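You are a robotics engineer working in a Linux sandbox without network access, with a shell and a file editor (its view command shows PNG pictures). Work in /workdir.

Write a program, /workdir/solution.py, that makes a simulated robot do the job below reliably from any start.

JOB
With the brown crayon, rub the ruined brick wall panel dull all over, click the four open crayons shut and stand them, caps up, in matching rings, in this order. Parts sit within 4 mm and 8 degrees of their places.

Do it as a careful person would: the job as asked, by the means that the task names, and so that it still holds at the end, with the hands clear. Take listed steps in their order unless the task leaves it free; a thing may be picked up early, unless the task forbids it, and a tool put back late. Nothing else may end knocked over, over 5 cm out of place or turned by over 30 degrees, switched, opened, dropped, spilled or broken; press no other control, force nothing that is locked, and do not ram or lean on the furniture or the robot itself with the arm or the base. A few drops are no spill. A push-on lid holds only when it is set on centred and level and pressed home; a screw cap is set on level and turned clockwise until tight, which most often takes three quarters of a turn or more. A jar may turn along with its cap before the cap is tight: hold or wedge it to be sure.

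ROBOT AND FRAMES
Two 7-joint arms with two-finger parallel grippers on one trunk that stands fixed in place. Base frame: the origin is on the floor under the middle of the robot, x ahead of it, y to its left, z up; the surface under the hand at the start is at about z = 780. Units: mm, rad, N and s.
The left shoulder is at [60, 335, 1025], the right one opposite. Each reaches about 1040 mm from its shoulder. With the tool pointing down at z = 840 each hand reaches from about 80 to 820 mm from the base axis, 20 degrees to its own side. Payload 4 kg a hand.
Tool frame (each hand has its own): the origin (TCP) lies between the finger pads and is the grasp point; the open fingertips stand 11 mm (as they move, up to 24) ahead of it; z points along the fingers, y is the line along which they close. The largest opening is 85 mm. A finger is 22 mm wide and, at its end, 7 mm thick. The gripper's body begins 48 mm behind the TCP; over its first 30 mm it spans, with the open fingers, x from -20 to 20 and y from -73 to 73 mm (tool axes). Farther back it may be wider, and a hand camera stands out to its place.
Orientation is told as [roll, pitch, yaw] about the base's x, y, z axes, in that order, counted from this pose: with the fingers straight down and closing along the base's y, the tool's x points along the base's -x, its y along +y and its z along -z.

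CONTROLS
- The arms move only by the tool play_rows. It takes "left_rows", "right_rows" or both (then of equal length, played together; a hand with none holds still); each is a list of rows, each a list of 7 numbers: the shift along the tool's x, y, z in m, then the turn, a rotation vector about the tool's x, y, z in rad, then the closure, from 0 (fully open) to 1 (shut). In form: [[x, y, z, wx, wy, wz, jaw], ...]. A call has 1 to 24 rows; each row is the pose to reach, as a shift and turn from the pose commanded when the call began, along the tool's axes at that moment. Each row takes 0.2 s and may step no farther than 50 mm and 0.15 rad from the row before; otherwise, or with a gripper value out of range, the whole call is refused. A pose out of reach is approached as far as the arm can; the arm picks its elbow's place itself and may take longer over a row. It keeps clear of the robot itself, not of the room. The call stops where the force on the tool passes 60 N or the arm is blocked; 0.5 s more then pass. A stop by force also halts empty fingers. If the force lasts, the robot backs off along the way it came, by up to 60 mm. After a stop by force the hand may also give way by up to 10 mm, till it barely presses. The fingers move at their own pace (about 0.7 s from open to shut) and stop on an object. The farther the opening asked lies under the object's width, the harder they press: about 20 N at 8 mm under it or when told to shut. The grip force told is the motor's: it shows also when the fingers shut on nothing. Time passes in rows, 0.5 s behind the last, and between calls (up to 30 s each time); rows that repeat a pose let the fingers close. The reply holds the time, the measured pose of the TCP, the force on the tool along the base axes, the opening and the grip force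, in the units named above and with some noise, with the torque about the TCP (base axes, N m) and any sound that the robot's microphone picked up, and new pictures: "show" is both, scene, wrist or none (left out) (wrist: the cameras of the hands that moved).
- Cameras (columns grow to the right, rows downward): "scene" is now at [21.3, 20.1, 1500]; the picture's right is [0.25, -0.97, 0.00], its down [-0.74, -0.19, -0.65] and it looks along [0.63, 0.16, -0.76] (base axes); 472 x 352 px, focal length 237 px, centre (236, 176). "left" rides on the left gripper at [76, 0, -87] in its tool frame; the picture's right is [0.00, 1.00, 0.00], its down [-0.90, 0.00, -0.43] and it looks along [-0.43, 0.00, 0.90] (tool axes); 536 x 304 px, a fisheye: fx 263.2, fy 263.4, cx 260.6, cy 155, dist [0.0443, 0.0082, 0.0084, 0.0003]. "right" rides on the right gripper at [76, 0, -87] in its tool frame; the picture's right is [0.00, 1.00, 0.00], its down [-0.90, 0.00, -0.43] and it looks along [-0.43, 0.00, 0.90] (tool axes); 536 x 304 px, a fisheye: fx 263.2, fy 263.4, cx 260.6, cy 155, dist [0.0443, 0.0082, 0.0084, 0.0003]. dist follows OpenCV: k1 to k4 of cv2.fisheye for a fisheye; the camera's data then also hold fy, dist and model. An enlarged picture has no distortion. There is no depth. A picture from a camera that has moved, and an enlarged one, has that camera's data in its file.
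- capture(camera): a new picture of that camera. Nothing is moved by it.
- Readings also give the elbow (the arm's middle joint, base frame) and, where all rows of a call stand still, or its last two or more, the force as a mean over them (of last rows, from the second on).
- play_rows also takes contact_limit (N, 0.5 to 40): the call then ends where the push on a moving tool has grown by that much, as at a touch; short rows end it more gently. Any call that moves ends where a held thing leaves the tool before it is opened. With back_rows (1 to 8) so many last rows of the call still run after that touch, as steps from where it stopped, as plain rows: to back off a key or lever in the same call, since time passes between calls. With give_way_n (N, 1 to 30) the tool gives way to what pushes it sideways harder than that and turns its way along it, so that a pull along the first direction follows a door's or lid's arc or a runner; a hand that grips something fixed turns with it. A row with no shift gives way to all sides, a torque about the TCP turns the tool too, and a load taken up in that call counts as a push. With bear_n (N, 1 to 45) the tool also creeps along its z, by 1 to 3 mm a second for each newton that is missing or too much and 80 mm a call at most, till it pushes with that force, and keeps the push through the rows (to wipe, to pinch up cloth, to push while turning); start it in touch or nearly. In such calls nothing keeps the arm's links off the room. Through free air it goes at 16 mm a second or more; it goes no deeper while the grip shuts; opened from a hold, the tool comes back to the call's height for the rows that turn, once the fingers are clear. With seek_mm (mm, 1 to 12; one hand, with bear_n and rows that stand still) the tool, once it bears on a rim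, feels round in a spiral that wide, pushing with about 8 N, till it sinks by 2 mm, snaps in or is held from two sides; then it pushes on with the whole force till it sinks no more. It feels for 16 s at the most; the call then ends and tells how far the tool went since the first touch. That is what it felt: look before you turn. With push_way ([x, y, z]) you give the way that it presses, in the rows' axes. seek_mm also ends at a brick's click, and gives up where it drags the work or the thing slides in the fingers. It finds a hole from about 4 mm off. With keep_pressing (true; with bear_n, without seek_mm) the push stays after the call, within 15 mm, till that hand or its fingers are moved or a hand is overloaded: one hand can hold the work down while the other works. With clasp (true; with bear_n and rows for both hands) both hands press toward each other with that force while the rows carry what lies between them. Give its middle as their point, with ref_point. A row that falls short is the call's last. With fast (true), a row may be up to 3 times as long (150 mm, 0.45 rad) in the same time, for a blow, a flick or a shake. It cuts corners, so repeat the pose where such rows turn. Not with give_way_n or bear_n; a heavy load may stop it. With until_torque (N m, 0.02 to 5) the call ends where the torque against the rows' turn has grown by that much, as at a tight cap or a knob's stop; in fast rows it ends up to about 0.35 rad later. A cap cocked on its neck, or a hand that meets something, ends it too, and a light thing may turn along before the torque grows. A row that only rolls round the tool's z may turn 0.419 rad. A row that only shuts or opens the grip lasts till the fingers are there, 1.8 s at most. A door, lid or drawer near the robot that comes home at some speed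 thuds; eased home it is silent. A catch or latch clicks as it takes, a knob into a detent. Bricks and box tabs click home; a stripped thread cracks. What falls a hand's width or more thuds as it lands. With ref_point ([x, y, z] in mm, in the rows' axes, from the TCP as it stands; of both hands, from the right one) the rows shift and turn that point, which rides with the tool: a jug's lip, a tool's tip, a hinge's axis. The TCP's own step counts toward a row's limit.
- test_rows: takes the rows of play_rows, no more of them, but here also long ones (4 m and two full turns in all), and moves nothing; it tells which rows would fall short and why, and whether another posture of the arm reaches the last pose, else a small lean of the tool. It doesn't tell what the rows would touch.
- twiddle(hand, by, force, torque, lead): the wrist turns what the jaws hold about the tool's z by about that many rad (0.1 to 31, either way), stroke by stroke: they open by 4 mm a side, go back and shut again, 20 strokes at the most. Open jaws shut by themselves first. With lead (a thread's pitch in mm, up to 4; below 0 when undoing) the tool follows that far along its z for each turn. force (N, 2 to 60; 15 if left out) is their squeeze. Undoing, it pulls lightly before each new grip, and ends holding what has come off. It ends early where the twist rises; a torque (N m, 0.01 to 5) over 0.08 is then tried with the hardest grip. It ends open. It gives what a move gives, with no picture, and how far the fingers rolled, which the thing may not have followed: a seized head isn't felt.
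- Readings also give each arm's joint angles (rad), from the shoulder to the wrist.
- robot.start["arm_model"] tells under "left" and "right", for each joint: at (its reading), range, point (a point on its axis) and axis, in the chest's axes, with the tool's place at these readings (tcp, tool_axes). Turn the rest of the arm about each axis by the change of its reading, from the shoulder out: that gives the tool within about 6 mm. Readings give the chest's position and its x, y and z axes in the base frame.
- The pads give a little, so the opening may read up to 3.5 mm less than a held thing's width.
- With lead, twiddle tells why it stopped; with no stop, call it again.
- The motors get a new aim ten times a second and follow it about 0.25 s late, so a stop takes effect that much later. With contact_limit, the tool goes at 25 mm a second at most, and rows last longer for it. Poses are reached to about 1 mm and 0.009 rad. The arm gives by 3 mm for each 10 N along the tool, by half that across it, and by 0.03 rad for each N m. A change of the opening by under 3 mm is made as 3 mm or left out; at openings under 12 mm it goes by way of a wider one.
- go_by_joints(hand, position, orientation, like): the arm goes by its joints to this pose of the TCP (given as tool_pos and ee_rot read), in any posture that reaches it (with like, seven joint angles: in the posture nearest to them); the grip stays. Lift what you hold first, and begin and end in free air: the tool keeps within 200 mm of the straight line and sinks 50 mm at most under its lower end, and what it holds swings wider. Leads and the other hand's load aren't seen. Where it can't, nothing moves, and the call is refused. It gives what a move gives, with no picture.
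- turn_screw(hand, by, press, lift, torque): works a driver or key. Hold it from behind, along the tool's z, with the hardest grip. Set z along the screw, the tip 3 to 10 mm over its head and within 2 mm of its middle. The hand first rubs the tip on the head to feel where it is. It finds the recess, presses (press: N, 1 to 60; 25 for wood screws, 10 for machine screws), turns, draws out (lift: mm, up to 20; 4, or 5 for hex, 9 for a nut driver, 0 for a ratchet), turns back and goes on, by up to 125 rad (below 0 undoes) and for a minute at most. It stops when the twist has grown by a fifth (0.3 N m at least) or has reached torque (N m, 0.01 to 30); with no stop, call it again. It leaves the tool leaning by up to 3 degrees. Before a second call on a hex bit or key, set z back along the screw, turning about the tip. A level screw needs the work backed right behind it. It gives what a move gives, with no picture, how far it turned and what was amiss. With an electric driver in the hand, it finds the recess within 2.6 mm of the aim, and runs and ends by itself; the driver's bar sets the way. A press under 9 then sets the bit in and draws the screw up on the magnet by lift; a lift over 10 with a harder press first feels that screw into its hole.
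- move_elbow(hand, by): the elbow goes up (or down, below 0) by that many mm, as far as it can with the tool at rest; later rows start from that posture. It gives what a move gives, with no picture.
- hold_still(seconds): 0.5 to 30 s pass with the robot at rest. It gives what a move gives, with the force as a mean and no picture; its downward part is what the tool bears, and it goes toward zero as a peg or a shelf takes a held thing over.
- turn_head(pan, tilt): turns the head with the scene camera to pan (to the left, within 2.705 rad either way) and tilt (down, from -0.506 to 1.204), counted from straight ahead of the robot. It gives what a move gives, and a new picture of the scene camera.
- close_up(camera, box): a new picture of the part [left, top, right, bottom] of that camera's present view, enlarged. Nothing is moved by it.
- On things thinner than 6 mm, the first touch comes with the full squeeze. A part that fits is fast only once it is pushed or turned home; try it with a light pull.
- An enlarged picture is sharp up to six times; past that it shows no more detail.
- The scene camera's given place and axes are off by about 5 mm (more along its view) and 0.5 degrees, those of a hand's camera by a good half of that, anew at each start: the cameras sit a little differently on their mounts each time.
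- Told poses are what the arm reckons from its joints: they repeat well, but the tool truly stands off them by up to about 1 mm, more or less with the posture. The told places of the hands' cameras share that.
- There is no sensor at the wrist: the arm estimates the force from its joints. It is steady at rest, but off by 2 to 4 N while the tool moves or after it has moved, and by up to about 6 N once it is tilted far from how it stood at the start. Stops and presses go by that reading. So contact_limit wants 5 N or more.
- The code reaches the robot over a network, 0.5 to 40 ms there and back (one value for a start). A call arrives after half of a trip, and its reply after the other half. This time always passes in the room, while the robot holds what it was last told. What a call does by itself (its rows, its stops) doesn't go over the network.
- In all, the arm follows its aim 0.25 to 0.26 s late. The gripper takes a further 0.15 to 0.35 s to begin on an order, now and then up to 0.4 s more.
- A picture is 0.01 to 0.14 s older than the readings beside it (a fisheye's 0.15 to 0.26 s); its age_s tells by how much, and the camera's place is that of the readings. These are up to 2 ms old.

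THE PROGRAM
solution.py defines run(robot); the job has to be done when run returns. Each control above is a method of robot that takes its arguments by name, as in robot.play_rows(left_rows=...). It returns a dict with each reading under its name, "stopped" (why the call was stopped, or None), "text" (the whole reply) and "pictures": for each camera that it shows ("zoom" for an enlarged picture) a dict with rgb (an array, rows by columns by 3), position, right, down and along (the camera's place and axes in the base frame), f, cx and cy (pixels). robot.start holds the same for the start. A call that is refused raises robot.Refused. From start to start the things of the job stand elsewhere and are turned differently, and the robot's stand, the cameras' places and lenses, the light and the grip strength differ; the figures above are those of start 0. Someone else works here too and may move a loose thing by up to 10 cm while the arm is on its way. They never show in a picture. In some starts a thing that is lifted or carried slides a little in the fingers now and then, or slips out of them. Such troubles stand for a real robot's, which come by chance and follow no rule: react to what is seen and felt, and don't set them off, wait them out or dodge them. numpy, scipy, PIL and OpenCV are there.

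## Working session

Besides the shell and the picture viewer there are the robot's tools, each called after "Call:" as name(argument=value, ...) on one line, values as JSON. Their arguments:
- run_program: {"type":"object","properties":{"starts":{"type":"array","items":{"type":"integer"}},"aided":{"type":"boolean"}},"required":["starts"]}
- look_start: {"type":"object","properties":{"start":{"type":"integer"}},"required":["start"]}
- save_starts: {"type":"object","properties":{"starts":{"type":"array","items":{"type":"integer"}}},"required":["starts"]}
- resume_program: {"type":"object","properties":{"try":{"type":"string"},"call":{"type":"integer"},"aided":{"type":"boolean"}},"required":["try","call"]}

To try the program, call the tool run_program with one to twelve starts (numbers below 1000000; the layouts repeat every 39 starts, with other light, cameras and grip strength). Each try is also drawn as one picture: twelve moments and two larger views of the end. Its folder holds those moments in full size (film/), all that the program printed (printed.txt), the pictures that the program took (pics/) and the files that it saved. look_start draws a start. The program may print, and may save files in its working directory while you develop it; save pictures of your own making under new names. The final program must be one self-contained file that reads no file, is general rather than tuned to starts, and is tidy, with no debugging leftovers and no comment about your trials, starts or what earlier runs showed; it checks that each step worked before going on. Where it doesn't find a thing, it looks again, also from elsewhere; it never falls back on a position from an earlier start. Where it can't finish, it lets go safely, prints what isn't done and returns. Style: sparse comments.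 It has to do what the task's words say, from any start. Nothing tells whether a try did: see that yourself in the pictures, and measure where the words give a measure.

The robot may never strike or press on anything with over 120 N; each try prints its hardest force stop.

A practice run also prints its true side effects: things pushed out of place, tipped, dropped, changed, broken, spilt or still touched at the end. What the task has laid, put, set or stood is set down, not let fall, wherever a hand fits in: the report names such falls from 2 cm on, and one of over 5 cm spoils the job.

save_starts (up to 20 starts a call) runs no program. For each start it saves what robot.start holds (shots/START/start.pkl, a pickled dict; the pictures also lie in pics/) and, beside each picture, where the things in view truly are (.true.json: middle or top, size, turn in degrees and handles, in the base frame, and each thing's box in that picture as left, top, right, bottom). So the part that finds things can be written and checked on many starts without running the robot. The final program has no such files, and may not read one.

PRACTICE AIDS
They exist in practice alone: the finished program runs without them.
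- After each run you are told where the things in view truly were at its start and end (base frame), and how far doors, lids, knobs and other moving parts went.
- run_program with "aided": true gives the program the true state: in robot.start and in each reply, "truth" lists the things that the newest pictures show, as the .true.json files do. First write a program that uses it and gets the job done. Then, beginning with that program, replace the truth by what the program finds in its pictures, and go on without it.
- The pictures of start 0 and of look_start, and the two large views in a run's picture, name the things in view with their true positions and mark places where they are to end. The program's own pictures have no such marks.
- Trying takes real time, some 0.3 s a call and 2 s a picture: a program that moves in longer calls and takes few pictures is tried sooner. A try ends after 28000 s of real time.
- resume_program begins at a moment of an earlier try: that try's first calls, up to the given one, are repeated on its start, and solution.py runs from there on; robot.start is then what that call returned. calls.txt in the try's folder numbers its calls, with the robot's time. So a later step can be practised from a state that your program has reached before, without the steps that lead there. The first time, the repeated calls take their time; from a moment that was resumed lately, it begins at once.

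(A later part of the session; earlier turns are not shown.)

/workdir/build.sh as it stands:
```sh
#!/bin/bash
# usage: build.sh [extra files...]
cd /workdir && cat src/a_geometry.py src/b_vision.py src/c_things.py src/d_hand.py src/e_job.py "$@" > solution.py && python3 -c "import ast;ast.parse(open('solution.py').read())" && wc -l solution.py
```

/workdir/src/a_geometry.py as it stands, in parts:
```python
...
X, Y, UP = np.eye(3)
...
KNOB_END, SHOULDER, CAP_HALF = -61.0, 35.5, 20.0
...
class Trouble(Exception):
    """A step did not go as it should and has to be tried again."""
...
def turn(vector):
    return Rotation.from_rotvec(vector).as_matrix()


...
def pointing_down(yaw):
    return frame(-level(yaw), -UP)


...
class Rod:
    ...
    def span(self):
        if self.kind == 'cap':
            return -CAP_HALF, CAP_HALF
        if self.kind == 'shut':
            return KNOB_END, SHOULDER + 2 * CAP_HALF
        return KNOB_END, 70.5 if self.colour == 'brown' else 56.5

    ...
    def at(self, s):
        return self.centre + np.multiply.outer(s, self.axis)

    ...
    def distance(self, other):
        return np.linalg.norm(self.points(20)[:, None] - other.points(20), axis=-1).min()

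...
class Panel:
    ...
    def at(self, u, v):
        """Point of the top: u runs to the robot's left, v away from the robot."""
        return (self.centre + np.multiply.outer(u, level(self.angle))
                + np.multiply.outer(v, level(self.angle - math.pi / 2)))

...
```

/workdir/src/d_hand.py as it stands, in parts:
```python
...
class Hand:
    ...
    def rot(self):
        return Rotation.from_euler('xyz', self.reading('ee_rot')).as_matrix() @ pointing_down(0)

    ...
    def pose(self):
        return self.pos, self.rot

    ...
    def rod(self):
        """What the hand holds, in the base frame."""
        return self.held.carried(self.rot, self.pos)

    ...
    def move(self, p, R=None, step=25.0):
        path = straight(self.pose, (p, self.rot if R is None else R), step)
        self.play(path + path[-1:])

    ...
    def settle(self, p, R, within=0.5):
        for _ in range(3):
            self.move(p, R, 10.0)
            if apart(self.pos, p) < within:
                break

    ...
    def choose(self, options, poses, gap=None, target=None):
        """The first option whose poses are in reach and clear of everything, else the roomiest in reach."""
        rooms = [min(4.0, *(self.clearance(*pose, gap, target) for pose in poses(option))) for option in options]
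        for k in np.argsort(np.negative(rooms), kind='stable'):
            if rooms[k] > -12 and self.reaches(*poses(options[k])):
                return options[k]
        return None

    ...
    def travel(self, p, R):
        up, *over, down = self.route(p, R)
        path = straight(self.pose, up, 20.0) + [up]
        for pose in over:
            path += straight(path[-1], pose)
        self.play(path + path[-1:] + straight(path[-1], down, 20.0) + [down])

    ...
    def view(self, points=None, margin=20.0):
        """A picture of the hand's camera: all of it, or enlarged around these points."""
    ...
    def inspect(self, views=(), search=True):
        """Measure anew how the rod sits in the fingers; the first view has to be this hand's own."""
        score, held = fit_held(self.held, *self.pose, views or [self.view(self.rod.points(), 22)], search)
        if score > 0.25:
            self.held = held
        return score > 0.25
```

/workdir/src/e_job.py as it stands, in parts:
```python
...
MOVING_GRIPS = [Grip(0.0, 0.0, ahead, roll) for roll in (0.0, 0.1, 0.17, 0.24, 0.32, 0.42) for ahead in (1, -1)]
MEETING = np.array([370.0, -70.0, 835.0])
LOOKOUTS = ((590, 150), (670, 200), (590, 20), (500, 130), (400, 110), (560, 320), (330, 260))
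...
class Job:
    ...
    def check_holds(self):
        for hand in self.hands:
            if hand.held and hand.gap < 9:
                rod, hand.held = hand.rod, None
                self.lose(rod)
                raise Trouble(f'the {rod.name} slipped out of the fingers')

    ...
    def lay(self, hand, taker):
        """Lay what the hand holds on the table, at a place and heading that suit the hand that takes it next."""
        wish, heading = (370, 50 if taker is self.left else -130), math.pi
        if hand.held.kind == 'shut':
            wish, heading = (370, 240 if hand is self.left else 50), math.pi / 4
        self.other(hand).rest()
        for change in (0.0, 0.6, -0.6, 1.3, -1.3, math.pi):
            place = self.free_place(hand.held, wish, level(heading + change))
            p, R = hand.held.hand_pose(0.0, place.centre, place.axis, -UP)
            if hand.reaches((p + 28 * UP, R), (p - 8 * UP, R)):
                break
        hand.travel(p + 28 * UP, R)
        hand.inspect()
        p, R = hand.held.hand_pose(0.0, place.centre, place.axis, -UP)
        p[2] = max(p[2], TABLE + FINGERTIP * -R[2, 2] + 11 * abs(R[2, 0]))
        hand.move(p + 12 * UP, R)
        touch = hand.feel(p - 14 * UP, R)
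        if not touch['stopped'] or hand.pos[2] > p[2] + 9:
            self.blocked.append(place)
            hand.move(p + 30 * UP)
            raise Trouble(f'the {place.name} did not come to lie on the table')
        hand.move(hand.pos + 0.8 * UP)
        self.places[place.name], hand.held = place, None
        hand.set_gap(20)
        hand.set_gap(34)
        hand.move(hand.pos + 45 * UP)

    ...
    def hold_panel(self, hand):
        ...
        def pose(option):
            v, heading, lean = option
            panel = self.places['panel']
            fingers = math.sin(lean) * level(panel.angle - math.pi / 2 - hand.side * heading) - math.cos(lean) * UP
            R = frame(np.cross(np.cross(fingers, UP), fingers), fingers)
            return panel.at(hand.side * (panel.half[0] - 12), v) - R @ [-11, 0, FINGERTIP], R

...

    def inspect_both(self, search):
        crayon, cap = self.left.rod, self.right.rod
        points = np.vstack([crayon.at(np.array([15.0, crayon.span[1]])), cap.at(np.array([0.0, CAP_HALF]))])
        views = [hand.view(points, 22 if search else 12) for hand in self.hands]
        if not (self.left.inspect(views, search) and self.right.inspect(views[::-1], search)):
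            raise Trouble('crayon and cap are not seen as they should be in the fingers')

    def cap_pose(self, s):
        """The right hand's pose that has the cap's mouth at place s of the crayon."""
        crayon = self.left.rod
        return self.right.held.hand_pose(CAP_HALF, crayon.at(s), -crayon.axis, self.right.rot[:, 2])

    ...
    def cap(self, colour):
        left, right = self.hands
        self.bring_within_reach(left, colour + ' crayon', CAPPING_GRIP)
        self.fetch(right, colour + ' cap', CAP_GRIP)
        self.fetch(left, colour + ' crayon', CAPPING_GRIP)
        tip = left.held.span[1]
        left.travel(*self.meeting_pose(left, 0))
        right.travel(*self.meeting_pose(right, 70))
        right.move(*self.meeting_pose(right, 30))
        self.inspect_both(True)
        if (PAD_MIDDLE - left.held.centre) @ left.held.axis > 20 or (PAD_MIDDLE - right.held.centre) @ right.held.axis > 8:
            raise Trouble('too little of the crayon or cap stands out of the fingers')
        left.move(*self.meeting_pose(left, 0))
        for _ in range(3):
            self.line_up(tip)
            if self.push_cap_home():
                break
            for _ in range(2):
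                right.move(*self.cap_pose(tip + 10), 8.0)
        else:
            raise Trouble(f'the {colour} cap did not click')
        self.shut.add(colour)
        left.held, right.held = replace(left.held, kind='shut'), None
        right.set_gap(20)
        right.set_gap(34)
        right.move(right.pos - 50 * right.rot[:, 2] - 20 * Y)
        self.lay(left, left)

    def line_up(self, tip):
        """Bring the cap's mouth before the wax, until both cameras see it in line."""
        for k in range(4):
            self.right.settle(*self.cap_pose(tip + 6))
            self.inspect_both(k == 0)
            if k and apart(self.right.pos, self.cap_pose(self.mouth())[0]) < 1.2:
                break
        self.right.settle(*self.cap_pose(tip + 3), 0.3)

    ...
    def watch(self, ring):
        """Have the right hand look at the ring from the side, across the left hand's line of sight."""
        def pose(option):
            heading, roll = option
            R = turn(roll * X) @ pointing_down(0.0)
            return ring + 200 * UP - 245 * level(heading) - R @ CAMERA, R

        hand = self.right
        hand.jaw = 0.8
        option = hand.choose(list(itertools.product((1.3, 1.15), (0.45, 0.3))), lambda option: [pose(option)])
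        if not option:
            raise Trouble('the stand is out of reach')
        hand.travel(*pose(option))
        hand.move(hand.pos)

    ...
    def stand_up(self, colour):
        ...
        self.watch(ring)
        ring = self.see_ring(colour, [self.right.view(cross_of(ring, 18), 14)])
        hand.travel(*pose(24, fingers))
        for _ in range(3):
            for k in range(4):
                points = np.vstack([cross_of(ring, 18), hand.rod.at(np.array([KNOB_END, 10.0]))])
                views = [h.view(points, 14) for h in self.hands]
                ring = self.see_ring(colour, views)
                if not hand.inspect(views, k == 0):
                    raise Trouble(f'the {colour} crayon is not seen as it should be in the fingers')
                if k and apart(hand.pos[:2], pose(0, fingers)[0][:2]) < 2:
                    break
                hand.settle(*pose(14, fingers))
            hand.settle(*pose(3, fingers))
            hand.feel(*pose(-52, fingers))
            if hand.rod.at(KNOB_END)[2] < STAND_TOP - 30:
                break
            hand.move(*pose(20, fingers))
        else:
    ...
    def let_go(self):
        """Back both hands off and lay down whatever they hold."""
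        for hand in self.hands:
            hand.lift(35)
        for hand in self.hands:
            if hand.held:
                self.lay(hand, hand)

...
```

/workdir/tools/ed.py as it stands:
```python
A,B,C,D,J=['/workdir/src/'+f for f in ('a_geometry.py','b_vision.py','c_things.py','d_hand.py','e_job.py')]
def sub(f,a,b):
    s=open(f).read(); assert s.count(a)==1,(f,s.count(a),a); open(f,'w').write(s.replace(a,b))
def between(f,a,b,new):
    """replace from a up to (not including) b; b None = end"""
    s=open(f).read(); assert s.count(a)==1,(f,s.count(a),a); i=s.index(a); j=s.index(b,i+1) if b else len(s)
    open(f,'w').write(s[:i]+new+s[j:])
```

View /tmp/m2.png

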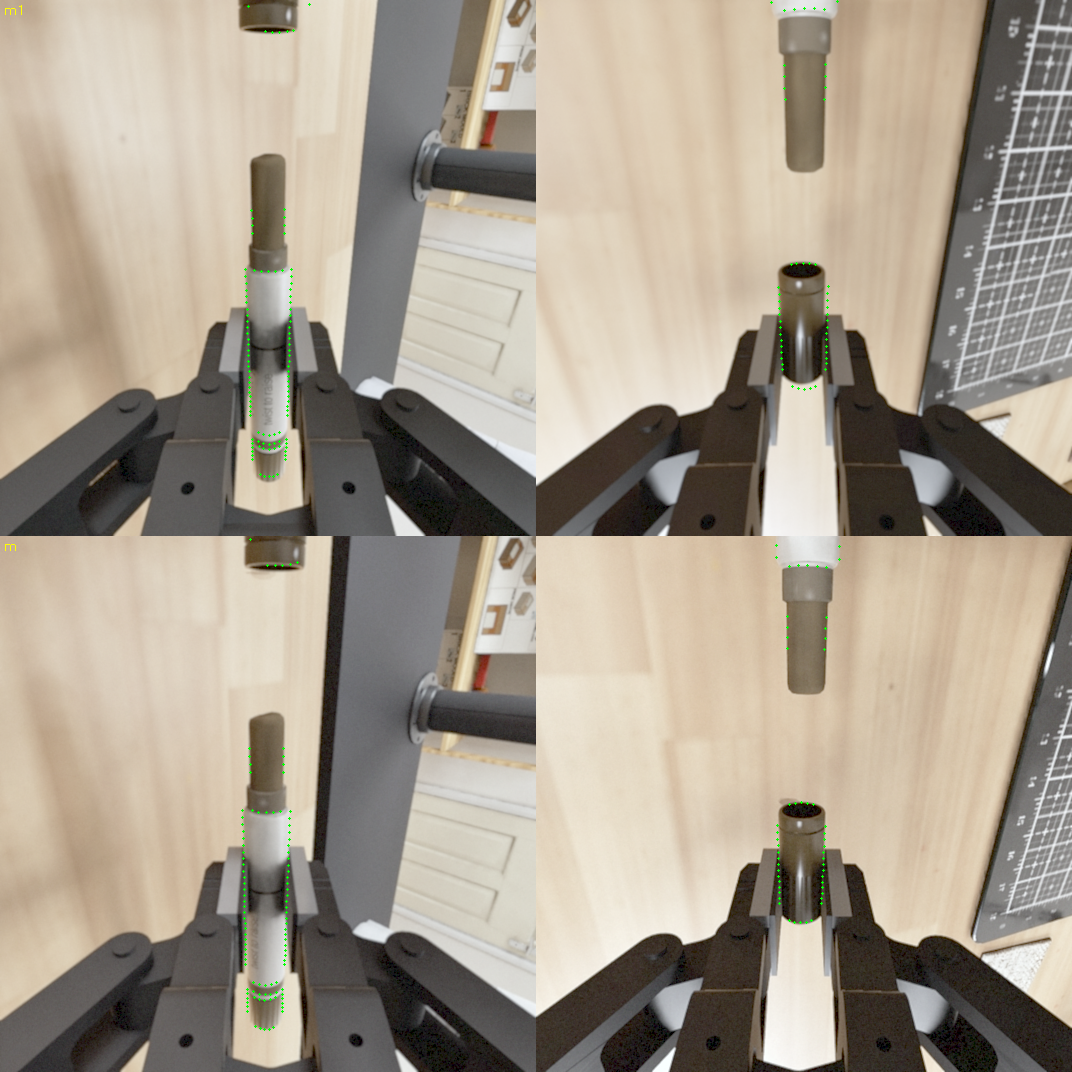

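```bash
cd /workdir && cat > /tmp/e.py <<'E'
exec(open('/workdir/tools/ed.py').read())
sub(J,"MEETING = np.array([370.0, -70.0, 835.0])","MEETING = np.array([400.0, -70.0, 835.0])")
between(J,"    def inspect_both(self, search):","    def cap_pose",'''    def inspect_both(self, search):
        crayon, cap = self.left.rod, self.right.rod
        points = np.vstack([crayon.at(np.array([15.0, crayon.span[1]])), cap.at(np.array([0.0, CAP_HALF]))])
        views = [hand.view(points, 16 if search else 12) for hand in self.hands]
        self.left.inspect(views, search)
        self.right.inspect(views[::-1], search)

''')
sub(J,"""        self.inspect_both(True)
        if (PAD""","""        for hand in self.hands:
            hand.inspect()
        if (PAD""")
sub(J,"""        for k in range(4):
            self.right.settle(*self.cap_pose(tip + 6))""","""        for k in range(4):
            self.right.settle(*self.cap_pose(tip + (6 if k else 11)))""")
sub(J,"right.move(*self.cap_pose(tip + 10), 8.0)","right.move(*self.cap_pose(tip + 11), 8.0)")
sub(J,"right.move(right.pos - 50 * right.rot[:, 2] - 20 * Y)","right.move(right.pos - 25 * right.rot[:, 2] - 20 * Y + 25 * UP)")
sub(J,"""        hand.travel(p + 28 * UP, R)
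        hand.inspect()
""","""        hand.travel(p + 28 * UP, R)
        with suppress(Trouble):
            hand.inspect()
""")
sub(J,"""                if not hand.inspect(views, k == 0):
                    raise Trouble(f'the {colour} crayon is not seen as it should be in the fingers')
""","""                hand.inspect(views, k == 0)
""")
sub(D,"""        if score > 0.25:
            self.held = held
        return score > 0.25""","""        if score < 0.25:
            raise Trouble(f'the {held.name} is not seen as it should be in the fingers')
        self.held = held""")
sub(J,"""            heading, roll = option
            R = turn(roll * X) @ pointing_down(0.0)
""","""            heading, lean = option
            R = turn(0.45 * X - lean * Y) @ pointing_down(0.0)
""")
sub(J,"hand.choose(list(itertools.product((1.3, 1.15), (0.45, 0.3))), lambda option: [pose(option)])","hand.choose([(1.25, 0.1), (1.15, 0.25), (1.0, 0.4), (0.9, 0.55)], lambda option: [pose(option)])")
sub(J,'''        """Back both hands off and lay down whatever they hold."""
''','''        """Back both hands off and lay down whatever they hold."""
        if self.left.held and self.right.held and self.left.rod.distance(self.right.rod) < 12:
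            self.right.move(self.right.pos - 45 * self.right.rod.axis, step=8.0)
''')
E
python3 /tmp/e.py; ./build.sh dev/log.py; python3 -c "import solution"
```

```text
1663 solution.py
```

Call:
run_program(starts=[48,50,52,54,57,59,61,63], aided=true)

```text
start 48: the program ran to its end; ended at 1266 s after 730 calls; force stops 0; side effects: none; picture: runs/026_start48/film.png
truly, at the start (base frame, mm): brown crayon middle [530.0, -54.0, 794.0], turned -128.0 degrees; ruined brick wall panel middle [664.0, 5.0, 790.0], turned -104.0 degrees; crayon stand middle [660.0, 245.0, 810.0], turned -90.0 degrees; red crayon middle [555.0, 215.0, 794.0], turned 0.0 degrees; green crayon middle [500.0, 215.0, 794.0], turned 0.0 degrees; yellow crayon middle [775.0, -120.0, 794.0], turned 0.0 degrees; red crayon cap middle [630.0, 140.0, 794.0], turned 90.0 degrees; brown crayon cap middle [630.0, -140.0, 806.0], turned -90.0 degrees; green crayon cap middle [515.0, 90.0, 794.0], turned 90.0 degrees; yellow crayon cap middle [700.0, -110.0, 794.0], turned 90.0 degrees; brown crayon twist knob middle [497.0, -94.0, 794.0], turned to 1260.0 degrees (shut 0.0, open 1260.0); green crayon stick middle [500.0, 176.0, 794.0], slid to 14.0 (shut 0.0, open 28.0); red crayon stick middle [555.0, 176.0, 794.0], slid to 14.0 (shut 0.0, open 28.0); wet paste panel middle [520.0, -275.0, 782.0], turned -96.0 degrees; green crayon twist knob middle [500.0, 267.0, 794.0], turned to 630.0 degrees (shut 0.0, open 1260.0); brown crayon stick middle [563.0, -12.0, 794.0], slid to 28.0 (shut 0.0, open 28.0)
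truly, at the end (base frame, mm): brown crayon middle [635.0, 220.0, 856.0], turned 6.0 degrees; ruined brick wall panel middle [664.0, 5.0, 790.0], turned -104.0 degrees; crayon stand middle [660.0, 245.0, 810.0], turned -90.0 degrees; red crayon middle [635.0, 271.0, 856.0], turned 95.0 degrees; green crayon middle [686.0, 270.0, 856.0], turned 94.0 degrees; yellow crayon middle [685.0, 220.0, 856.0], turned 94.0 degrees; red crayon cap middle [635.0, 271.0, 911.0], turned -105.0 degrees; brown crayon cap middle [635.0, 220.0, 911.0], turned 31.0 degrees; green crayon cap middle [686.0, 270.0, 911.0], turned -108.0 degrees; yellow crayon cap middle [685.0, 220.0, 911.0], turned -107.0 degrees; wet paste panel middle [520.0, -275.0, 782.0], turned -96.0 degrees; heat tool switch middle [595.0, -491.0, 840.0], slid to 0.0 (shut 0.0, open 14.0); heat tool middle [599.0, -474.0, 807.0], turned -102.0 degrees; red crayon stick middle [635.0, 271.0, 895.0], slid to 14.0 (shut 0.0, open 28.0); brown crayon stick middle [635.0, 220.0, 903.0], slid to 22.3 (shut 0.0, open 28.0); glazed brick panel middle [525.0, 380.0, 782.0], turned -85.0 degrees
truly, parts that move: brown crayon twist knob turns from 0 (shut) to 1260 (open) degrees: 1260 at the start, 1005.5 to 1260 on the way, 1005.5 at the end; green crayon stick slides from 0 (shut) to 28 (open) mm: 14 at the start, 14 to 14 on the way, 14 at the end; red crayon stick slides from 0 (shut) to 28 (open) mm: 14 at the start, 14 to 14 on the way, 14 at the end; green crayon twist knob turns from 0 (shut) to 1260 (open) degrees: 630 at the start, 630 to 630 on the way, 630 at the end; brown crayon stick slides from 0 (shut) to 28 (open) mm: 28 at the start, 22.3 to 28 on the way, 22.3 at the end; heat tool switch slides from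 0 (shut) to 14 (open) mm: 0 at the start, 0 to 0 on the way, 0 at the end; red crayon twist knob turns from 0 (shut) to 1260 (open) degrees: 630 at the start, 630 to 630 on the way, 630 at the end; yellow crayon twist knob turns from 0 (shut) to 1260 (open) degrees: 630 at the start, 630 to 630 on the way, 630 at the end
1164s]   q [-0.6  0.9 -0.2  1.7 -0.1  1.3  2.8] [ 0.4  0.8 -0.2  1.  -0.2  1.1  2.7]
   ring red n1 sc 1.00 [636.9 272.9] d [0.6 1.5] err [1.9 2.9]
   ring red n2 sc 1.00 [635.9 270. ] d [-0.9 -2.9] err [0.9 0. ]
[667 1170s]    held red crayon n2 sc 0.97 prior-true [-0.2  2.4 -0.2 -0.2 -0. ] fit-true [ 1.2  0.2 -0.2  0.9 -0.4] 
   ring red n2 sc 0.90 [636.1 270.5] d [0.1 0.5] err [1.1 0.5]
[671 1175s]    held red crayon n2 sc 0.98 prior-true [ 1.1 -0.  -0.8  0.5 -0.6] fit-true [ 1.4 -0.3 -1.   0.  -0.8] 
[675 1180s]   feel left True short [ 0.8 -0.2 33.8] z 898.8 F [-1.8 -0.5  0.5] [-1.9  1.3 -1.2] 
   ring red n2 sc 0.93 [635.9 270.2] d [-0.1 -0.3] err [0.9 0.2]
[678 1182s]    held red crayon n2 sc 0.97 prior-true [ 1.1 -0.7 -0.7  0.6 -0.7] fit-true [ 1.1 -0.6 -0.7 -0.3 -0.4] 
   ring red n2 sc 0.88 [635.9 269.9] d [-0.  -0.4] err [ 0.9 -0.1]
[681 1185s]    held red crayon n2 sc 0.98 prior-true [ 2.2  0.   0.1 -0.2 -0.2] fit-true [ 2.2 -0.3  0.1 -0.4  0.1] 
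[683 1189s]   feel left True short [ 0.4  0.1 14.5] z 879.1 F [-2.   0.8  0.1] [-0.4  1.3  0.9] 
   standing red 0.90 err [ 1.3 -0.2  1.5] axerr [ 0.1  0.  -0. ]
[692 1208s] joints left [1.3 0.2 1.1 2.2 0.3 0.  2.5] -> [-0.1  0.1 -0.1  1.7  0.   1.4  2.2]
[692 1208s] == stand_up brown
[697 1213s] look left brown crayon True sc 0.74 [370.2 240.7 787.5] 45 err [ 0.4 -0.4 -0.3] axerr [-0.1 -0.6 -0.1]
[701 1220s]   feel left True short [ 0.3 -0.1  7.5] z 804.4 F [-3.   1.   0.1] [-2.9  0.9  1.2] 
[704 1224s] took left brown crayon roll 0.0 gap 14.4 28.7 [ 3.5  0.  29.1] [-7.1  0.  -7.1] q [-0.3  0.8 -0.2  1.7 -0.3  1.3  2.7]
[708 1230s]   q [-0.3  0.8 -0.2  1.7 -0.3  1.3  2.7] [ 0.3  0.8 -0.3  1.1 -0.2  1.   2.8]
   ring brown n1 sc 1.00 [636.7 223.2] d [0.4 1.8] err [1.7 3.2]
   ring brown n2 sc 0.99 [635.7 220.2] d [-1. -3.] err [0.7 0.2]
[713 1236s]    held brown crayon n2 sc 0.88 prior-true [ 0.1  1.4 -0.5 -0.  -0.2] fit-true [ 1.7 -0.4 -1.   0.4 -0.6] 22.3
   ring brown n2 sc 0.97 [635.6 220.2] d [-0.  0.] err [0.6 0.2]
[718 1242s]    held brown crayon n2 sc 0.91 prior-true [ 1.1 -0.2 -1.1  0.4 -0.3] fit-true [ 1.  -0.3 -0.6  0.1 -0.4] 22.3
[721 1247s]   feel left True short [ 0.2  0.3 14. ] z 878.5 F [-1.8 -0.5 -0.5] [-2.1  1.3  1.7] 
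   standing brown 0.91 err [0.9 0.4 2.1] axerr [-0.2 -0.2 -0. ]
[730 1266s] joints left [1.4 0.3 1.1 2.2 0.5 0.1 2.2] -> [-0.1  0.1 -0.   1.7  0.   1.4  2.2]
Done.
[730 1266s] END ['left', 'right'] {'yellow', 'brown', 'green', 'red'} {'brown', 'yellow', 'green', 'red'}

start 50: the program ran to its end; ended at 712 s after 302 calls; force stops 0; side effects: none; picture: runs/026_start50/film.png
truly, at the start (base frame, mm): brown crayon middle [530.0, -153.0, 794.0], turned -128.0 degrees; ruined brick wall panel middle [664.0, -95.0, 790.0], turned -104.0 degrees; crayon stand middle [660.0, 145.0, 810.0], turned -90.0 degrees; red crayon middle [555.0, 115.0, 794.0], turned 0.0 degrees; green crayon middle [500.0, 115.0, 794.0], turned 0.0 degrees; yellow crayon middle [775.0, -220.0, 794.0], turned 0.0 degrees; red crayon cap middle [630.0, 40.0, 794.0], turned 90.0 degrees; brown crayon cap middle [630.0, -240.0, 806.0], turned -90.0 degrees; green crayon cap middle [515.0, -10.0, 794.0], turned 90.0 degrees; yellow crayon cap middle [700.0, -210.0, 794.0], turned 90.0 degrees; green crayon twist knob middle [500.0, 167.0, 794.0], turned to 630.0 degrees (shut 0.0, open 1260.0); green crayon stick middle [500.0, 76.0, 794.0], slid to 14.0 (shut 0.0, open 28.0); red crayon twist knob middle [555.0, 167.0, 794.0], turned to 630.0 degrees (shut 0.0, open 1260.0); red crayon stick middle [555.0, 76.0, 794.0], slid to 14.0 (shut 0.0, open 28.0); glazed brick panel middle [525.0, 280.0, 782.0], turned -85.0 degrees; brown crayon twist knob middle [497.0, -194.0, 794.0], turned to 1260.0 degrees (shut 0.0, open 1260.0)
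truly, at the end (base frame, mm): brown crayon middle [360.0, 50.0, 787.0], turned 90.0 degrees; ruined brick wall panel middle [663.0, -95.0, 790.0], turned -104.0 degrees; crayon stand middle [660.0, 145.0, 810.0], turned -90.0 degrees; red crayon middle [555.0, 115.0, 794.0], turned 0.0 degrees; green crayon middle [500.0, 115.0, 794.0], turned 0.0 degrees; yellow crayon middle [775.0, -220.0, 794.0], turned 0.0 degrees; red crayon cap middle [630.0, 40.0, 794.0], turned 90.0 degrees; brown crayon cap middle [630.0, -240.0, 806.0], turned -90.0 degrees; green crayon cap middle [515.0, -10.0, 794.0], turned 90.0 degrees; yellow crayon cap middle [700.0, -210.0, 794.0], turned 90.0 degrees; wet paste panel middle [520.0, -375.0, 782.0], turned -96.0 degrees; red crayon twist knob middle [555.0, 167.0, 794.0], turned to 630.0 degrees (shut 0.0, open 1260.0); red crayon stick middle [555.0, 76.0, 794.0], slid to 14.0 (shut 0.0, open 28.0); green crayon twist knob middle [500.0, 167.0, 794.0], turned to 630.0 degrees (shut 0.0, open 1260.0); green crayon stick middle [500.0, 76.0, 794.0], slid to 14.0 (shut 0.0, open 28.0); glazed brick panel middle [525.0, 280.0, 782.0], turned -85.0 degrees
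truly, parts that move: green crayon twist knob turns from 0 (shut) to 1260 (open) degrees: 630 at the start, 630 to 630 on the way, 630 at the end; green crayon stick slides from 0 (shut) to 28 (open) mm: 14 at the start, 14 to 14 on the way, 14 at the end; red crayon twist knob turns from 0 (shut) to 1260 (open) degrees: 630 at the start, 630 to 630 on the way, 630 at the end; red crayon stick slides from 0 (shut) to 28 (open) mm: 14 at the start, 14 to 14 on the way, 14 at the end; brown crayon twist knob turns from 0 (shut) to 1260 (open) degrees: 1260 at the start, 6.6 to 1260 on the way, 6.6 at the end; brown crayon stick slides from 0 (shut) to 28 (open) mm: 28 at the start, 0.1 to 28 on the way, 0.1 at the end; yellow crayon twist knob turns from 0 (shut) to 1260 (open) degrees: 630 at the start, 630 to 630 on the way, 630 at the end; yellow crayon stick slides from 0 (shut) to 28 (open) mm: 14 at the start, 14 to 14 on the way, 14 at the end
.6  0.3]
[164 344s]   feel right True short [0.1 0.  9.9] z 817.2 F [ 1.6 -0.5  2. ] [ 2.2 -0.7  3.2] 
[166 346s] stays True [663.7 -93.6 793. ] 75.5 err [-0.3  1.4]
[168 351s]   q [ 0.7  0.6  0.2  1.9  0.6 -0.2  2.5] [-0.4  1.  -0.6  1.7 -0.9  0.4  2.1]
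[169 351s]    held brown crayon n1 sc 0.65 prior-true [-1.7 -0.1  1.4  0.1 -0.1] fit-true [-1.4  0.4  1.4  4.3 -0.1] 10.1
[171 354s]   feel left True short [-0.1 -0.5  7.4] z 838.9 F [0.5 0.8 0.9] [1.  0.8 1.1] 
[182 395s]   bear 817.1/16 839.1/5 839.1/2 839.0/4 838.9/4 838.6/6 838.6/3 837.5/3 836.3/6 836.2/4 835.9/4 835.9/5
[184 396s] stays True [663.5 -94.  793. ] 75.8 err [-0.5  1. ]
[184 396s]   q [ 0.5  0.8  0.1  1.6  1.  -0.1  2.2] [-0.4  1.  -0.6  1.7 -0.9  0.4  2.1]
[185 396s]    held brown crayon n1 sc 0.53 prior-true [-1.3 -0.7  0.5  0.1 -1. ] fit-true [-1.2 -0.3  0.5  0.5 -0.2] 7.1
[187 400s]   feel left True short [0.3 0.2 4. ] z 835.5 F [ 0.1  0.  -0.8] [ 2.1  1.2 -1.6] 
[198 441s]   bear 833.7/5 833.3/3 832.1/4 830.8/5 831.0/5 830.9/4 830.9/4 828.9/4 827.9/6 826.5/4 825.1/5
[200 442s] stays True [664.  -93.9 793. ] 75.7 err [0.  1.1]
[200 442s]   q [ 0.7  0.8  0.3  1.6  1.  -0.2  2. ] [-0.4  1.  -0.6  1.7 -0.9  0.4  2.1]
[201 442s]    held brown crayon n1 sc 0.29 prior-true [ 3.1 -0.4  0.2 -0.2 -0. ] fit-true [10.7 -0.7  1.6 -0.5  1.3] 0.1
[203 446s]   feel left False short [ 0.  -0.2 -1.2] z 830.3 F [ 1.3  1.2 -1.9] [ 1.5 -1.1 -1.4] 
Trouble: the crayon did not meet the panel.
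[203 446s] == let_go 
[205 448s] == lay left
[210 462s]    held brown crayon n1 sc 0.43 prior-true [ 3.5 -0.4 -1.2 -0.4 -0.4] fit-true [-12.3   0.6  -1.2 -20.    0.5] 0.1
[212 465s]   feel left True short [ 0.6  0.5 21.8] z 813.7 F [ 0.8  1.5 -3.1] [ 0.8  1.4 -2.3] 
[216 470s] == rub left
[222 474s] look left brown crayon False sc 0.38 NOT FOUND
Trouble: the brown crayon is not to be seen.
[271 621s] == let_go 
[273 626s] == rub left
Traceback (most recent call last):
  File "solution.py", line 1530, in play
    try: return _play(self, poses, **k)
                ~~~~~^^^^^^^^^^^^^^^^^^
  File "solution.py", line 734, in play
    reply = self.job.call('play_rows', **self.rows(part), **options)
  File "solution.py", line 1518, in call
    if self.readings['clock'] > 2300 or COUNT['look'] > 26 or COUNT['trouble'] > 9: raise SystemExit('dev budget')
                                                                                    ^^^^^^^^^^^^^^^^^^^^^^^^^^^^^^
SystemExit: dev budget
[303 712s] END ['right'] set() set()

start 52: the program ran to its end; ended at 1345 s after 683 calls; force stops 0; side effects: none; picture: runs/026_start52/film.png
truly, at the start (base frame, mm): brown crayon middle [580.0, -153.0, 794.0], turned -128.0 degrees; ruined brick wall panel middle [714.0, -95.0, 790.0], turned -104.0 degrees; crayon stand middle [710.0, 145.0, 810.0], turned -90.0 degrees; red crayon middle [605.0, 115.0, 794.0], turned 0.0 degrees; green crayon middle [550.0, 115.0, 794.0], turned 0.0 degrees; yellow crayon middle [825.0, -220.0, 794.0], turned 0.0 degrees; red crayon cap middle [680.0, 40.0, 794.0], turned 90.0 degrees; brown crayon cap middle [680.0, -240.0, 806.0], turned -90.0 degrees; green crayon cap middle [565.0, -10.0, 794.0], turned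 90.0 degrees; yellow crayon cap middle [750.0, -210.0, 794.0], turned 90.0 degrees; green crayon twist knob middle [550.0, 167.0, 794.0], turned to 630.0 degrees (shut 0.0, open 1260.0); green crayon stick middle [550.0, 76.0, 794.0], slid to 14.0 (shut 0.0, open 28.0); red crayon twist knob middle [605.0, 167.0, 794.0], turned to 630.0 degrees (shut 0.0, open 1260.0); brown crayon twist knob middle [547.0, -194.0, 794.0], turned to 1260.0 degrees (shut 0.0, open 1260.0); red crayon stick middle [605.0, 76.0, 794.0], slid to 14.0 (shut 0.0, open 28.0); glazed brick panel middle [575.0, 280.0, 782.0], turned -85.0 degrees
truly, at the end (base frame, mm): brown crayon middle [371.0, 240.0, 787.0], turned 131.0 degrees; ruined brick wall panel middle [713.0, -95.0, 790.0], turned -104.0 degrees; crayon stand middle [710.0, 145.0, 810.0], turned -90.0 degrees; red crayon middle [340.0, 351.0, 787.0], turned 135.0 degrees; green crayon middle [369.0, 49.0, 787.0], turned 90.0 degrees; yellow crayon middle [361.0, 300.0, 787.0], turned 135.0 degrees; red crayon cap middle [379.0, 390.0, 787.0], turned -45.0 degrees; brown crayon cap middle [411.0, 279.0, 787.0], turned 134.0 degrees; green crayon cap middle [424.0, 49.0, 787.0], turned -90.0 degrees; yellow crayon cap middle [400.0, 339.0, 788.0], turned -45.0 degrees; red crayon twist knob middle [303.0, 313.0, 787.0], turned to 630.0 degrees (shut 0.0, open 1260.0); yellow crayon twist knob middle [324.0, 263.0, 787.0], turned to 630.0 degrees (shut 0.0, open 1260.0); brown crayon twist knob middle [334.0, 203.0, 787.0], turned to 1227.5 degrees (shut 0.0, open 1260.0); glazed brick panel middle [575.0, 280.0, 782.0], turned -85.0 degrees; blank grey board middle [565.0, 430.0, 781.0], turned -93.0 degrees; green crayon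 twist knob middle [317.0, 49.0, 787.0], turned to 630.0 degrees (shut 0.0, open 1260.0)
truly, parts that move: green crayon twist knob turns from 0 (shut) to 1260 (open) degrees: 630 at the start, 630 to 630 on the way, 630 at the end; green crayon stick slides from 0 (shut) to 28 (open) mm: 14 at the start, 14 to 14 on the way, 14 at the end; red crayon twist knob turns from 0 (shut) to 1260 (open) degrees: 630 at the start, 630 to 630 on the way, 630 at the end; brown crayon twist knob turns from 0 (shut) to 1260 (open) degrees: 1260 at the start, 1227.5 to 1260 on the way, 1227.5 at the end; red crayon stick slides from 0 (shut) to 28 (open) mm: 14 at the start, 14 to 14 on the way, 14 at the end; brown crayon stick slides from 0 (shut) to 28 (open) mm: 28 at the start, 27.3 to 28 on the way, 27.3 at the end; yellow crayon twist knob turns from 0 (shut) to 1260 (open) degrees: 630 at the start, 630 to 630 on the way, 630 at the end; yellow crayon stick slides from 0 (shut) to 28 (open) mm: 14 at the start, 14 to 14 on the way, 14 at the end
right False short [-0.5  0.   0.5] z 854.8 F [ 0.9 -3.3  1.2] [ 0.1 -1.7 -1.4] mouth 46.1 FL [ 0.7  2.9 -3.7]
[534 999s]   feel right False short [ 0.3 -0.6 -0.5] z 853.5 F [ 0.1 -1.7 -1.4] [-0.6 -3.8  0.7] mouth 34.4 FL [ 0.4  4.  -3.6]
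[535 1000s] heard snap
[535 1000s]   feel right True short [  0.4 -22.   -0.9] z 852.2 F [-0.6 -3.8  0.7] [-0.2 -3.7 -1.5] mouth 32.9 FL [-0.1  4.6 -0.5]
[538 1004s] == lay left
[544 1018s]    held red crayon n1 sc 0.75 prior-true [ 1.7 -0.9  0.3 -0.4 -0.4] fit-true [-0.8  2.2 -0.7  5.5 -0.4] 
[546 1021s]   feel left True short [ 0.8 -0.2 15.9] z 810.0 F [1.5 2.6 0.1] [ 0.   0.5 -1.4] 
[550 1026s] == stand_up green
[556 1036s] look left green crayon False sc 0.66 [382.1 184.5 787.5] -136 err [-1.   1.7 -1.7] axerr [80.9  0.6 80.7]
[561 1049s] look left green crayon False sc 0.60 [381.3 181.5 787.5] 46 err [-0.2 -0.2 -0.9] axerr [-0.2 -0.5 -0.2]
[566 1060s] look left green crayon False sc 0.65 [382.7 184.6 787.5] -137 err [-1.3  1.3 -2. ] axerr [81.   2.5 80.5]
[571 1070s] look left green crayon True sc 0.50 [380.5 181.3 787.5] -134 err [-0.8 -0.5 -1.5] axerr [-80.6   3.6 -80.9]
[575 1076s]   feel left True short [-0.2  0.2  7.5] z 804.4 F [3.6 1.8 1.2] [3.3 1.6 0.7] 
[578 1080s] took left green crayon roll 0.0 gap 14.4 21.9 [ 3.4  0.  29. ] [-7.1 -0.  -7.1] q [ 1.6  0.8  0.6  2.2  0.6  0.6 -2.4]
Trouble: the green crayon has lost its cap.
[578 1080s] == let_go 
[580 1082s] == lay left
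[583 1086s]    held green crayon n1 sc 0.72 prior-true [26.4  0.2  0.2 -0.2 -1.3] fit-true [29.6  2.3  0.4 -2.  -2.1] 
[585 1090s]   feel left True short [ 0.9 -0.3 12.4] z 804.9 F [ 1.8 -0.2  1. ] [-0.4 -1.6  0. ] 
[591 1110s] joints left [ 0.5  0.3 -1.   2.2  1.2  1.2 -2.3] -> [-0.2  0.1 -0.2  1.7  0.   1.4  2.2]
[591 1110s] == cap green
Trouble: the green cap is not to be seen.
[647 1254s] == let_go 
[649 1257s] == cap green
Traceback (most recent call last):
  File "solution.py", line 1530, in play
    try: return _play(self, poses, **k)
                ~~~~~^^^^^^^^^^^^^^^^^^
  File "solution.py", line 734, in play
    reply = self.job.call('play_rows', **self.rows(part), **options)
  File "solution.py", line 1518, in call
    if self.readings['clock'] > 2300 or COUNT['look'] > 26 or COUNT['trouble'] > 9: raise SystemExit('dev budget')
                                                                                    ^^^^^^^^^^^^^^^^^^^^^^^^^^^^^^
SystemExit: dev budget
[684 1344s] END ['left', 'right'] {'red', 'yellow', 'brown'} set()

start 54: the program ran to its end; ended at 1227 s after 690 calls; force stops 0; side effects: none; picture: runs/026_start54/film.png
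truly, at the start (base frame, mm): brown crayon middle [529.0, -104.0, 794.0], turned -128.0 degrees; ruined brick wall panel middle [664.0, -45.0, 790.0], turned -104.0 degrees; crayon stand middle [660.0, 195.0, 810.0], turned -90.0 degrees; red crayon middle [555.0, 165.0, 794.0], turned 0.0 degrees; green crayon middle [500.0, 165.0, 794.0], turned 0.0 degrees; yellow crayon middle [775.0, -170.0, 794.0], turned 0.0 degrees; red crayon cap middle [630.0, 90.0, 794.0], turned 90.0 degrees; brown crayon cap middle [630.0, -190.0, 806.0], turned -90.0 degrees; green crayon cap middle [515.0, 40.0, 794.0], turned 90.0 degrees; yellow crayon cap middle [700.0, -160.0, 794.0], turned 90.0 degrees; brown crayon twist knob middle [497.0, -144.0, 794.0], turned to 1260.0 degrees (shut 0.0, open 1260.0); wet paste panel middle [520.0, -325.0, 782.0], turned -96.0 degrees; brown crayon stick middle [563.0, -62.0, 794.0], slid to 28.0 (shut 0.0, open 28.0); green crayon stick middle [500.0, 126.0, 794.0], slid to 14.0 (shut 0.0, open 28.0); powdered panel middle [700.0, -330.0, 782.0], turned -82.0 degrees; green crayon twist knob middle [500.0, 217.0, 794.0], turned to 630.0 degrees (shut 0.0, open 1260.0)
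truly, at the end (base frame, mm): brown crayon middle [634.0, 170.0, 856.0], turned 6.0 degrees; ruined brick wall panel middle [664.0, -45.0, 790.0], turned -104.0 degrees; crayon stand middle [660.0, 195.0, 810.0], turned -90.0 degrees; red crayon middle [635.0, 221.0, 856.0], turned 92.0 degrees; green crayon middle [685.0, 220.0, 856.0], turned 94.0 degrees; yellow crayon middle [684.0, 170.0, 856.0], turned 95.0 degrees; red crayon cap middle [635.0, 220.0, 911.0], turned -105.0 degrees; brown crayon cap middle [634.0, 170.0, 911.0], turned 40.0 degrees; green crayon cap middle [685.0, 220.0, 911.0], turned -105.0 degrees; yellow crayon cap middle [684.0, 170.0, 911.0], turned -103.0 degrees; wet paste panel middle [520.0, -325.0, 782.0], turned -96.0 degrees; heat tool switch middle [595.0, -541.0, 840.0], slid to 0.0 (shut 0.0, open 14.0); red crayon stick middle [635.0, 221.0, 895.0], slid to 14.0 (shut 0.0, open 28.0); heat tool middle [599.0, -524.0, 807.0], turned -102.0 degrees; glazed brick panel middle [525.0, 330.0, 782.0], turned -85.0 degrees; brown crayon stick middle [634.0, 170.0, 908.0], slid to 27.4 (shut 0.0, open 28.0)
truly, parts that move: brown crayon twist knob turns from 0 (shut) to 1260 (open) degrees: 1260 at the start, 1234.2 to 1260 on the way, 1234.2 at the end; brown crayon stick slides from 0 (shut) to 28 (open) mm: 28 at the start, 27.4 to 28 on the way, 27.4 at the end; green crayon stick slides from 0 (shut) to 28 (open) mm: 14 at the start, 14 to 14 on the way, 14 at the end; green crayon twist knob turns from 0 (shut) to 1260 (open) degrees: 630 at the start, 630 to 630 on the way, 630 at the end; heat tool switch slides from 0 (shut) to 14 (open) mm: 0 at the start, 0 to 0 on the way, 0 at the end; red crayon stick slides from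 0 (shut) to 28 (open) mm: 14 at the start, 14 to 14 on the way, 14 at the end; red crayon twist knob turns from 0 (shut) to 1260 (open) degrees: 630 at the start, 630 to 630 on the way, 630 at the end; yellow crayon twist knob turns from 0 (shut) to 1260 (open) degrees: 630 at the start, 630 to 630 on the way, 630 at the end
7s]   q [-0.6  0.9 -0.2  1.7 -0.1  1.3  2.8] [ 0.2  0.8 -0.4  1.1 -0.1  1.   2.7]
   ring red n1 sc 1.00 [636.3 219.9] d [-0.2  0.4] err [ 1.3 -0.1]
   ring red n2 sc 1.00 [636.3 219.8] d [-0.  -0.1] err [ 1.3 -0.2]
[622 1123s]    held red crayon n2 sc 0.94 prior-true [ 0.2  0.6  0.  -0.2  0.4] fit-true [-0.1 -0.6 -0.9  0.1 -0. ] 
   ring red n2 sc 0.88 [636.3 220.3] d [0.  0.5] err [1.3 0.2]
[627 1128s]    held red crayon n2 sc 0.99 prior-true [ 0.5 -0.6 -1.   0.2  0.2] fit-true [ 0.8 -0.4 -0.9  0.5 -0.4] 
[631 1134s]   feel left True short [ 1.   0.2 32.5] z 898.5 F [-1.3 -0.2  0.1] [-1.   0.6  0.6] 
   ring red n2 sc 0.93 [636.4 220.1] d [ 0.1 -0.2] err [1.4 0.1]
[634 1136s]    held red crayon n2 sc 0.96 prior-true [-0.   0.1 -1.2  1.2 -0.9] fit-true [ 0.1 -0.8 -0.3  0.2  0.4] 
   ring red n2 sc 0.88 [636.4 220.2] d [0.1 0.1] err [1.4 0.2]
[639 1141s]    held red crayon n2 sc 0.99 prior-true [ 0.8 -1.3 -0.   0.1  0.4] fit-true [ 0.6 -0.5 -1.5  0.6 -0.8] 
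[643 1148s]   feel left True short [ 0.4 -0.5 13. ] z 878.9 F [-1.7  0.3  1.3] [-1.4 -0.4  1.7] 
   standing red 0.91 err [ 1.9 -0.   0. ] axerr [-0.1  0.1 -0. ]
[652 1168s] joints left [1.3 0.3 1.  2.2 0.7 0.1 2. ] -> [-0.   0.1 -0.   1.7  0.   1.4  2.2]
[652 1168s] == stand_up brown
[657 1172s] look left brown crayon True sc 0.82 [372.4 241.3 787.5] 45 err [-0.  -0.  -0.7] axerr [-0.1  0.7 -0.1]
[661 1180s]   feel left True short [0.4 0.4 7.5] z 804.4 F [ 0.4 -1.5 -1.8] [ 1.8 -1.7  0.1] 
[664 1184s] took left brown crayon roll 0.0 gap 14.4 34.4 [ 3.9  0.  29.1] [-7.1 -0.  -7.1] q [-0.3  0.8 -0.2  1.7 -0.3  1.3  2.7]
[668 1190s]   q [-0.3  0.8 -0.2  1.7 -0.3  1.3  2.7] [ 0.1  0.8 -0.5  1.1 -0.1  1.   2.8]
   ring brown n1 sc 1.00 [636.2 170.6] d [-0.4  1.1] err [1.2 0.6]
   ring brown n2 sc 1.00 [636.  170.4] d [-0.2 -0.2] err [1.  0.4]
[673 1196s]    held brown crayon n2 sc 0.90 prior-true [ 0.5 -0.1 -0.2 -0.2  0.4] fit-true [ 0.1 -2.  -0.3 -0.6  0.2] 27.4
   ring brown n2 sc 0.92 [636.1 170.7] d [0.1 0.3] err [1.1 0.7]
[678 1202s]    held brown crayon n2 sc 0.92 prior-true [ 0.3 -2.   0.3 -0.7  0.1] fit-true [ 0.3 -2.1  0.5 -0.7  0. ] 27.4
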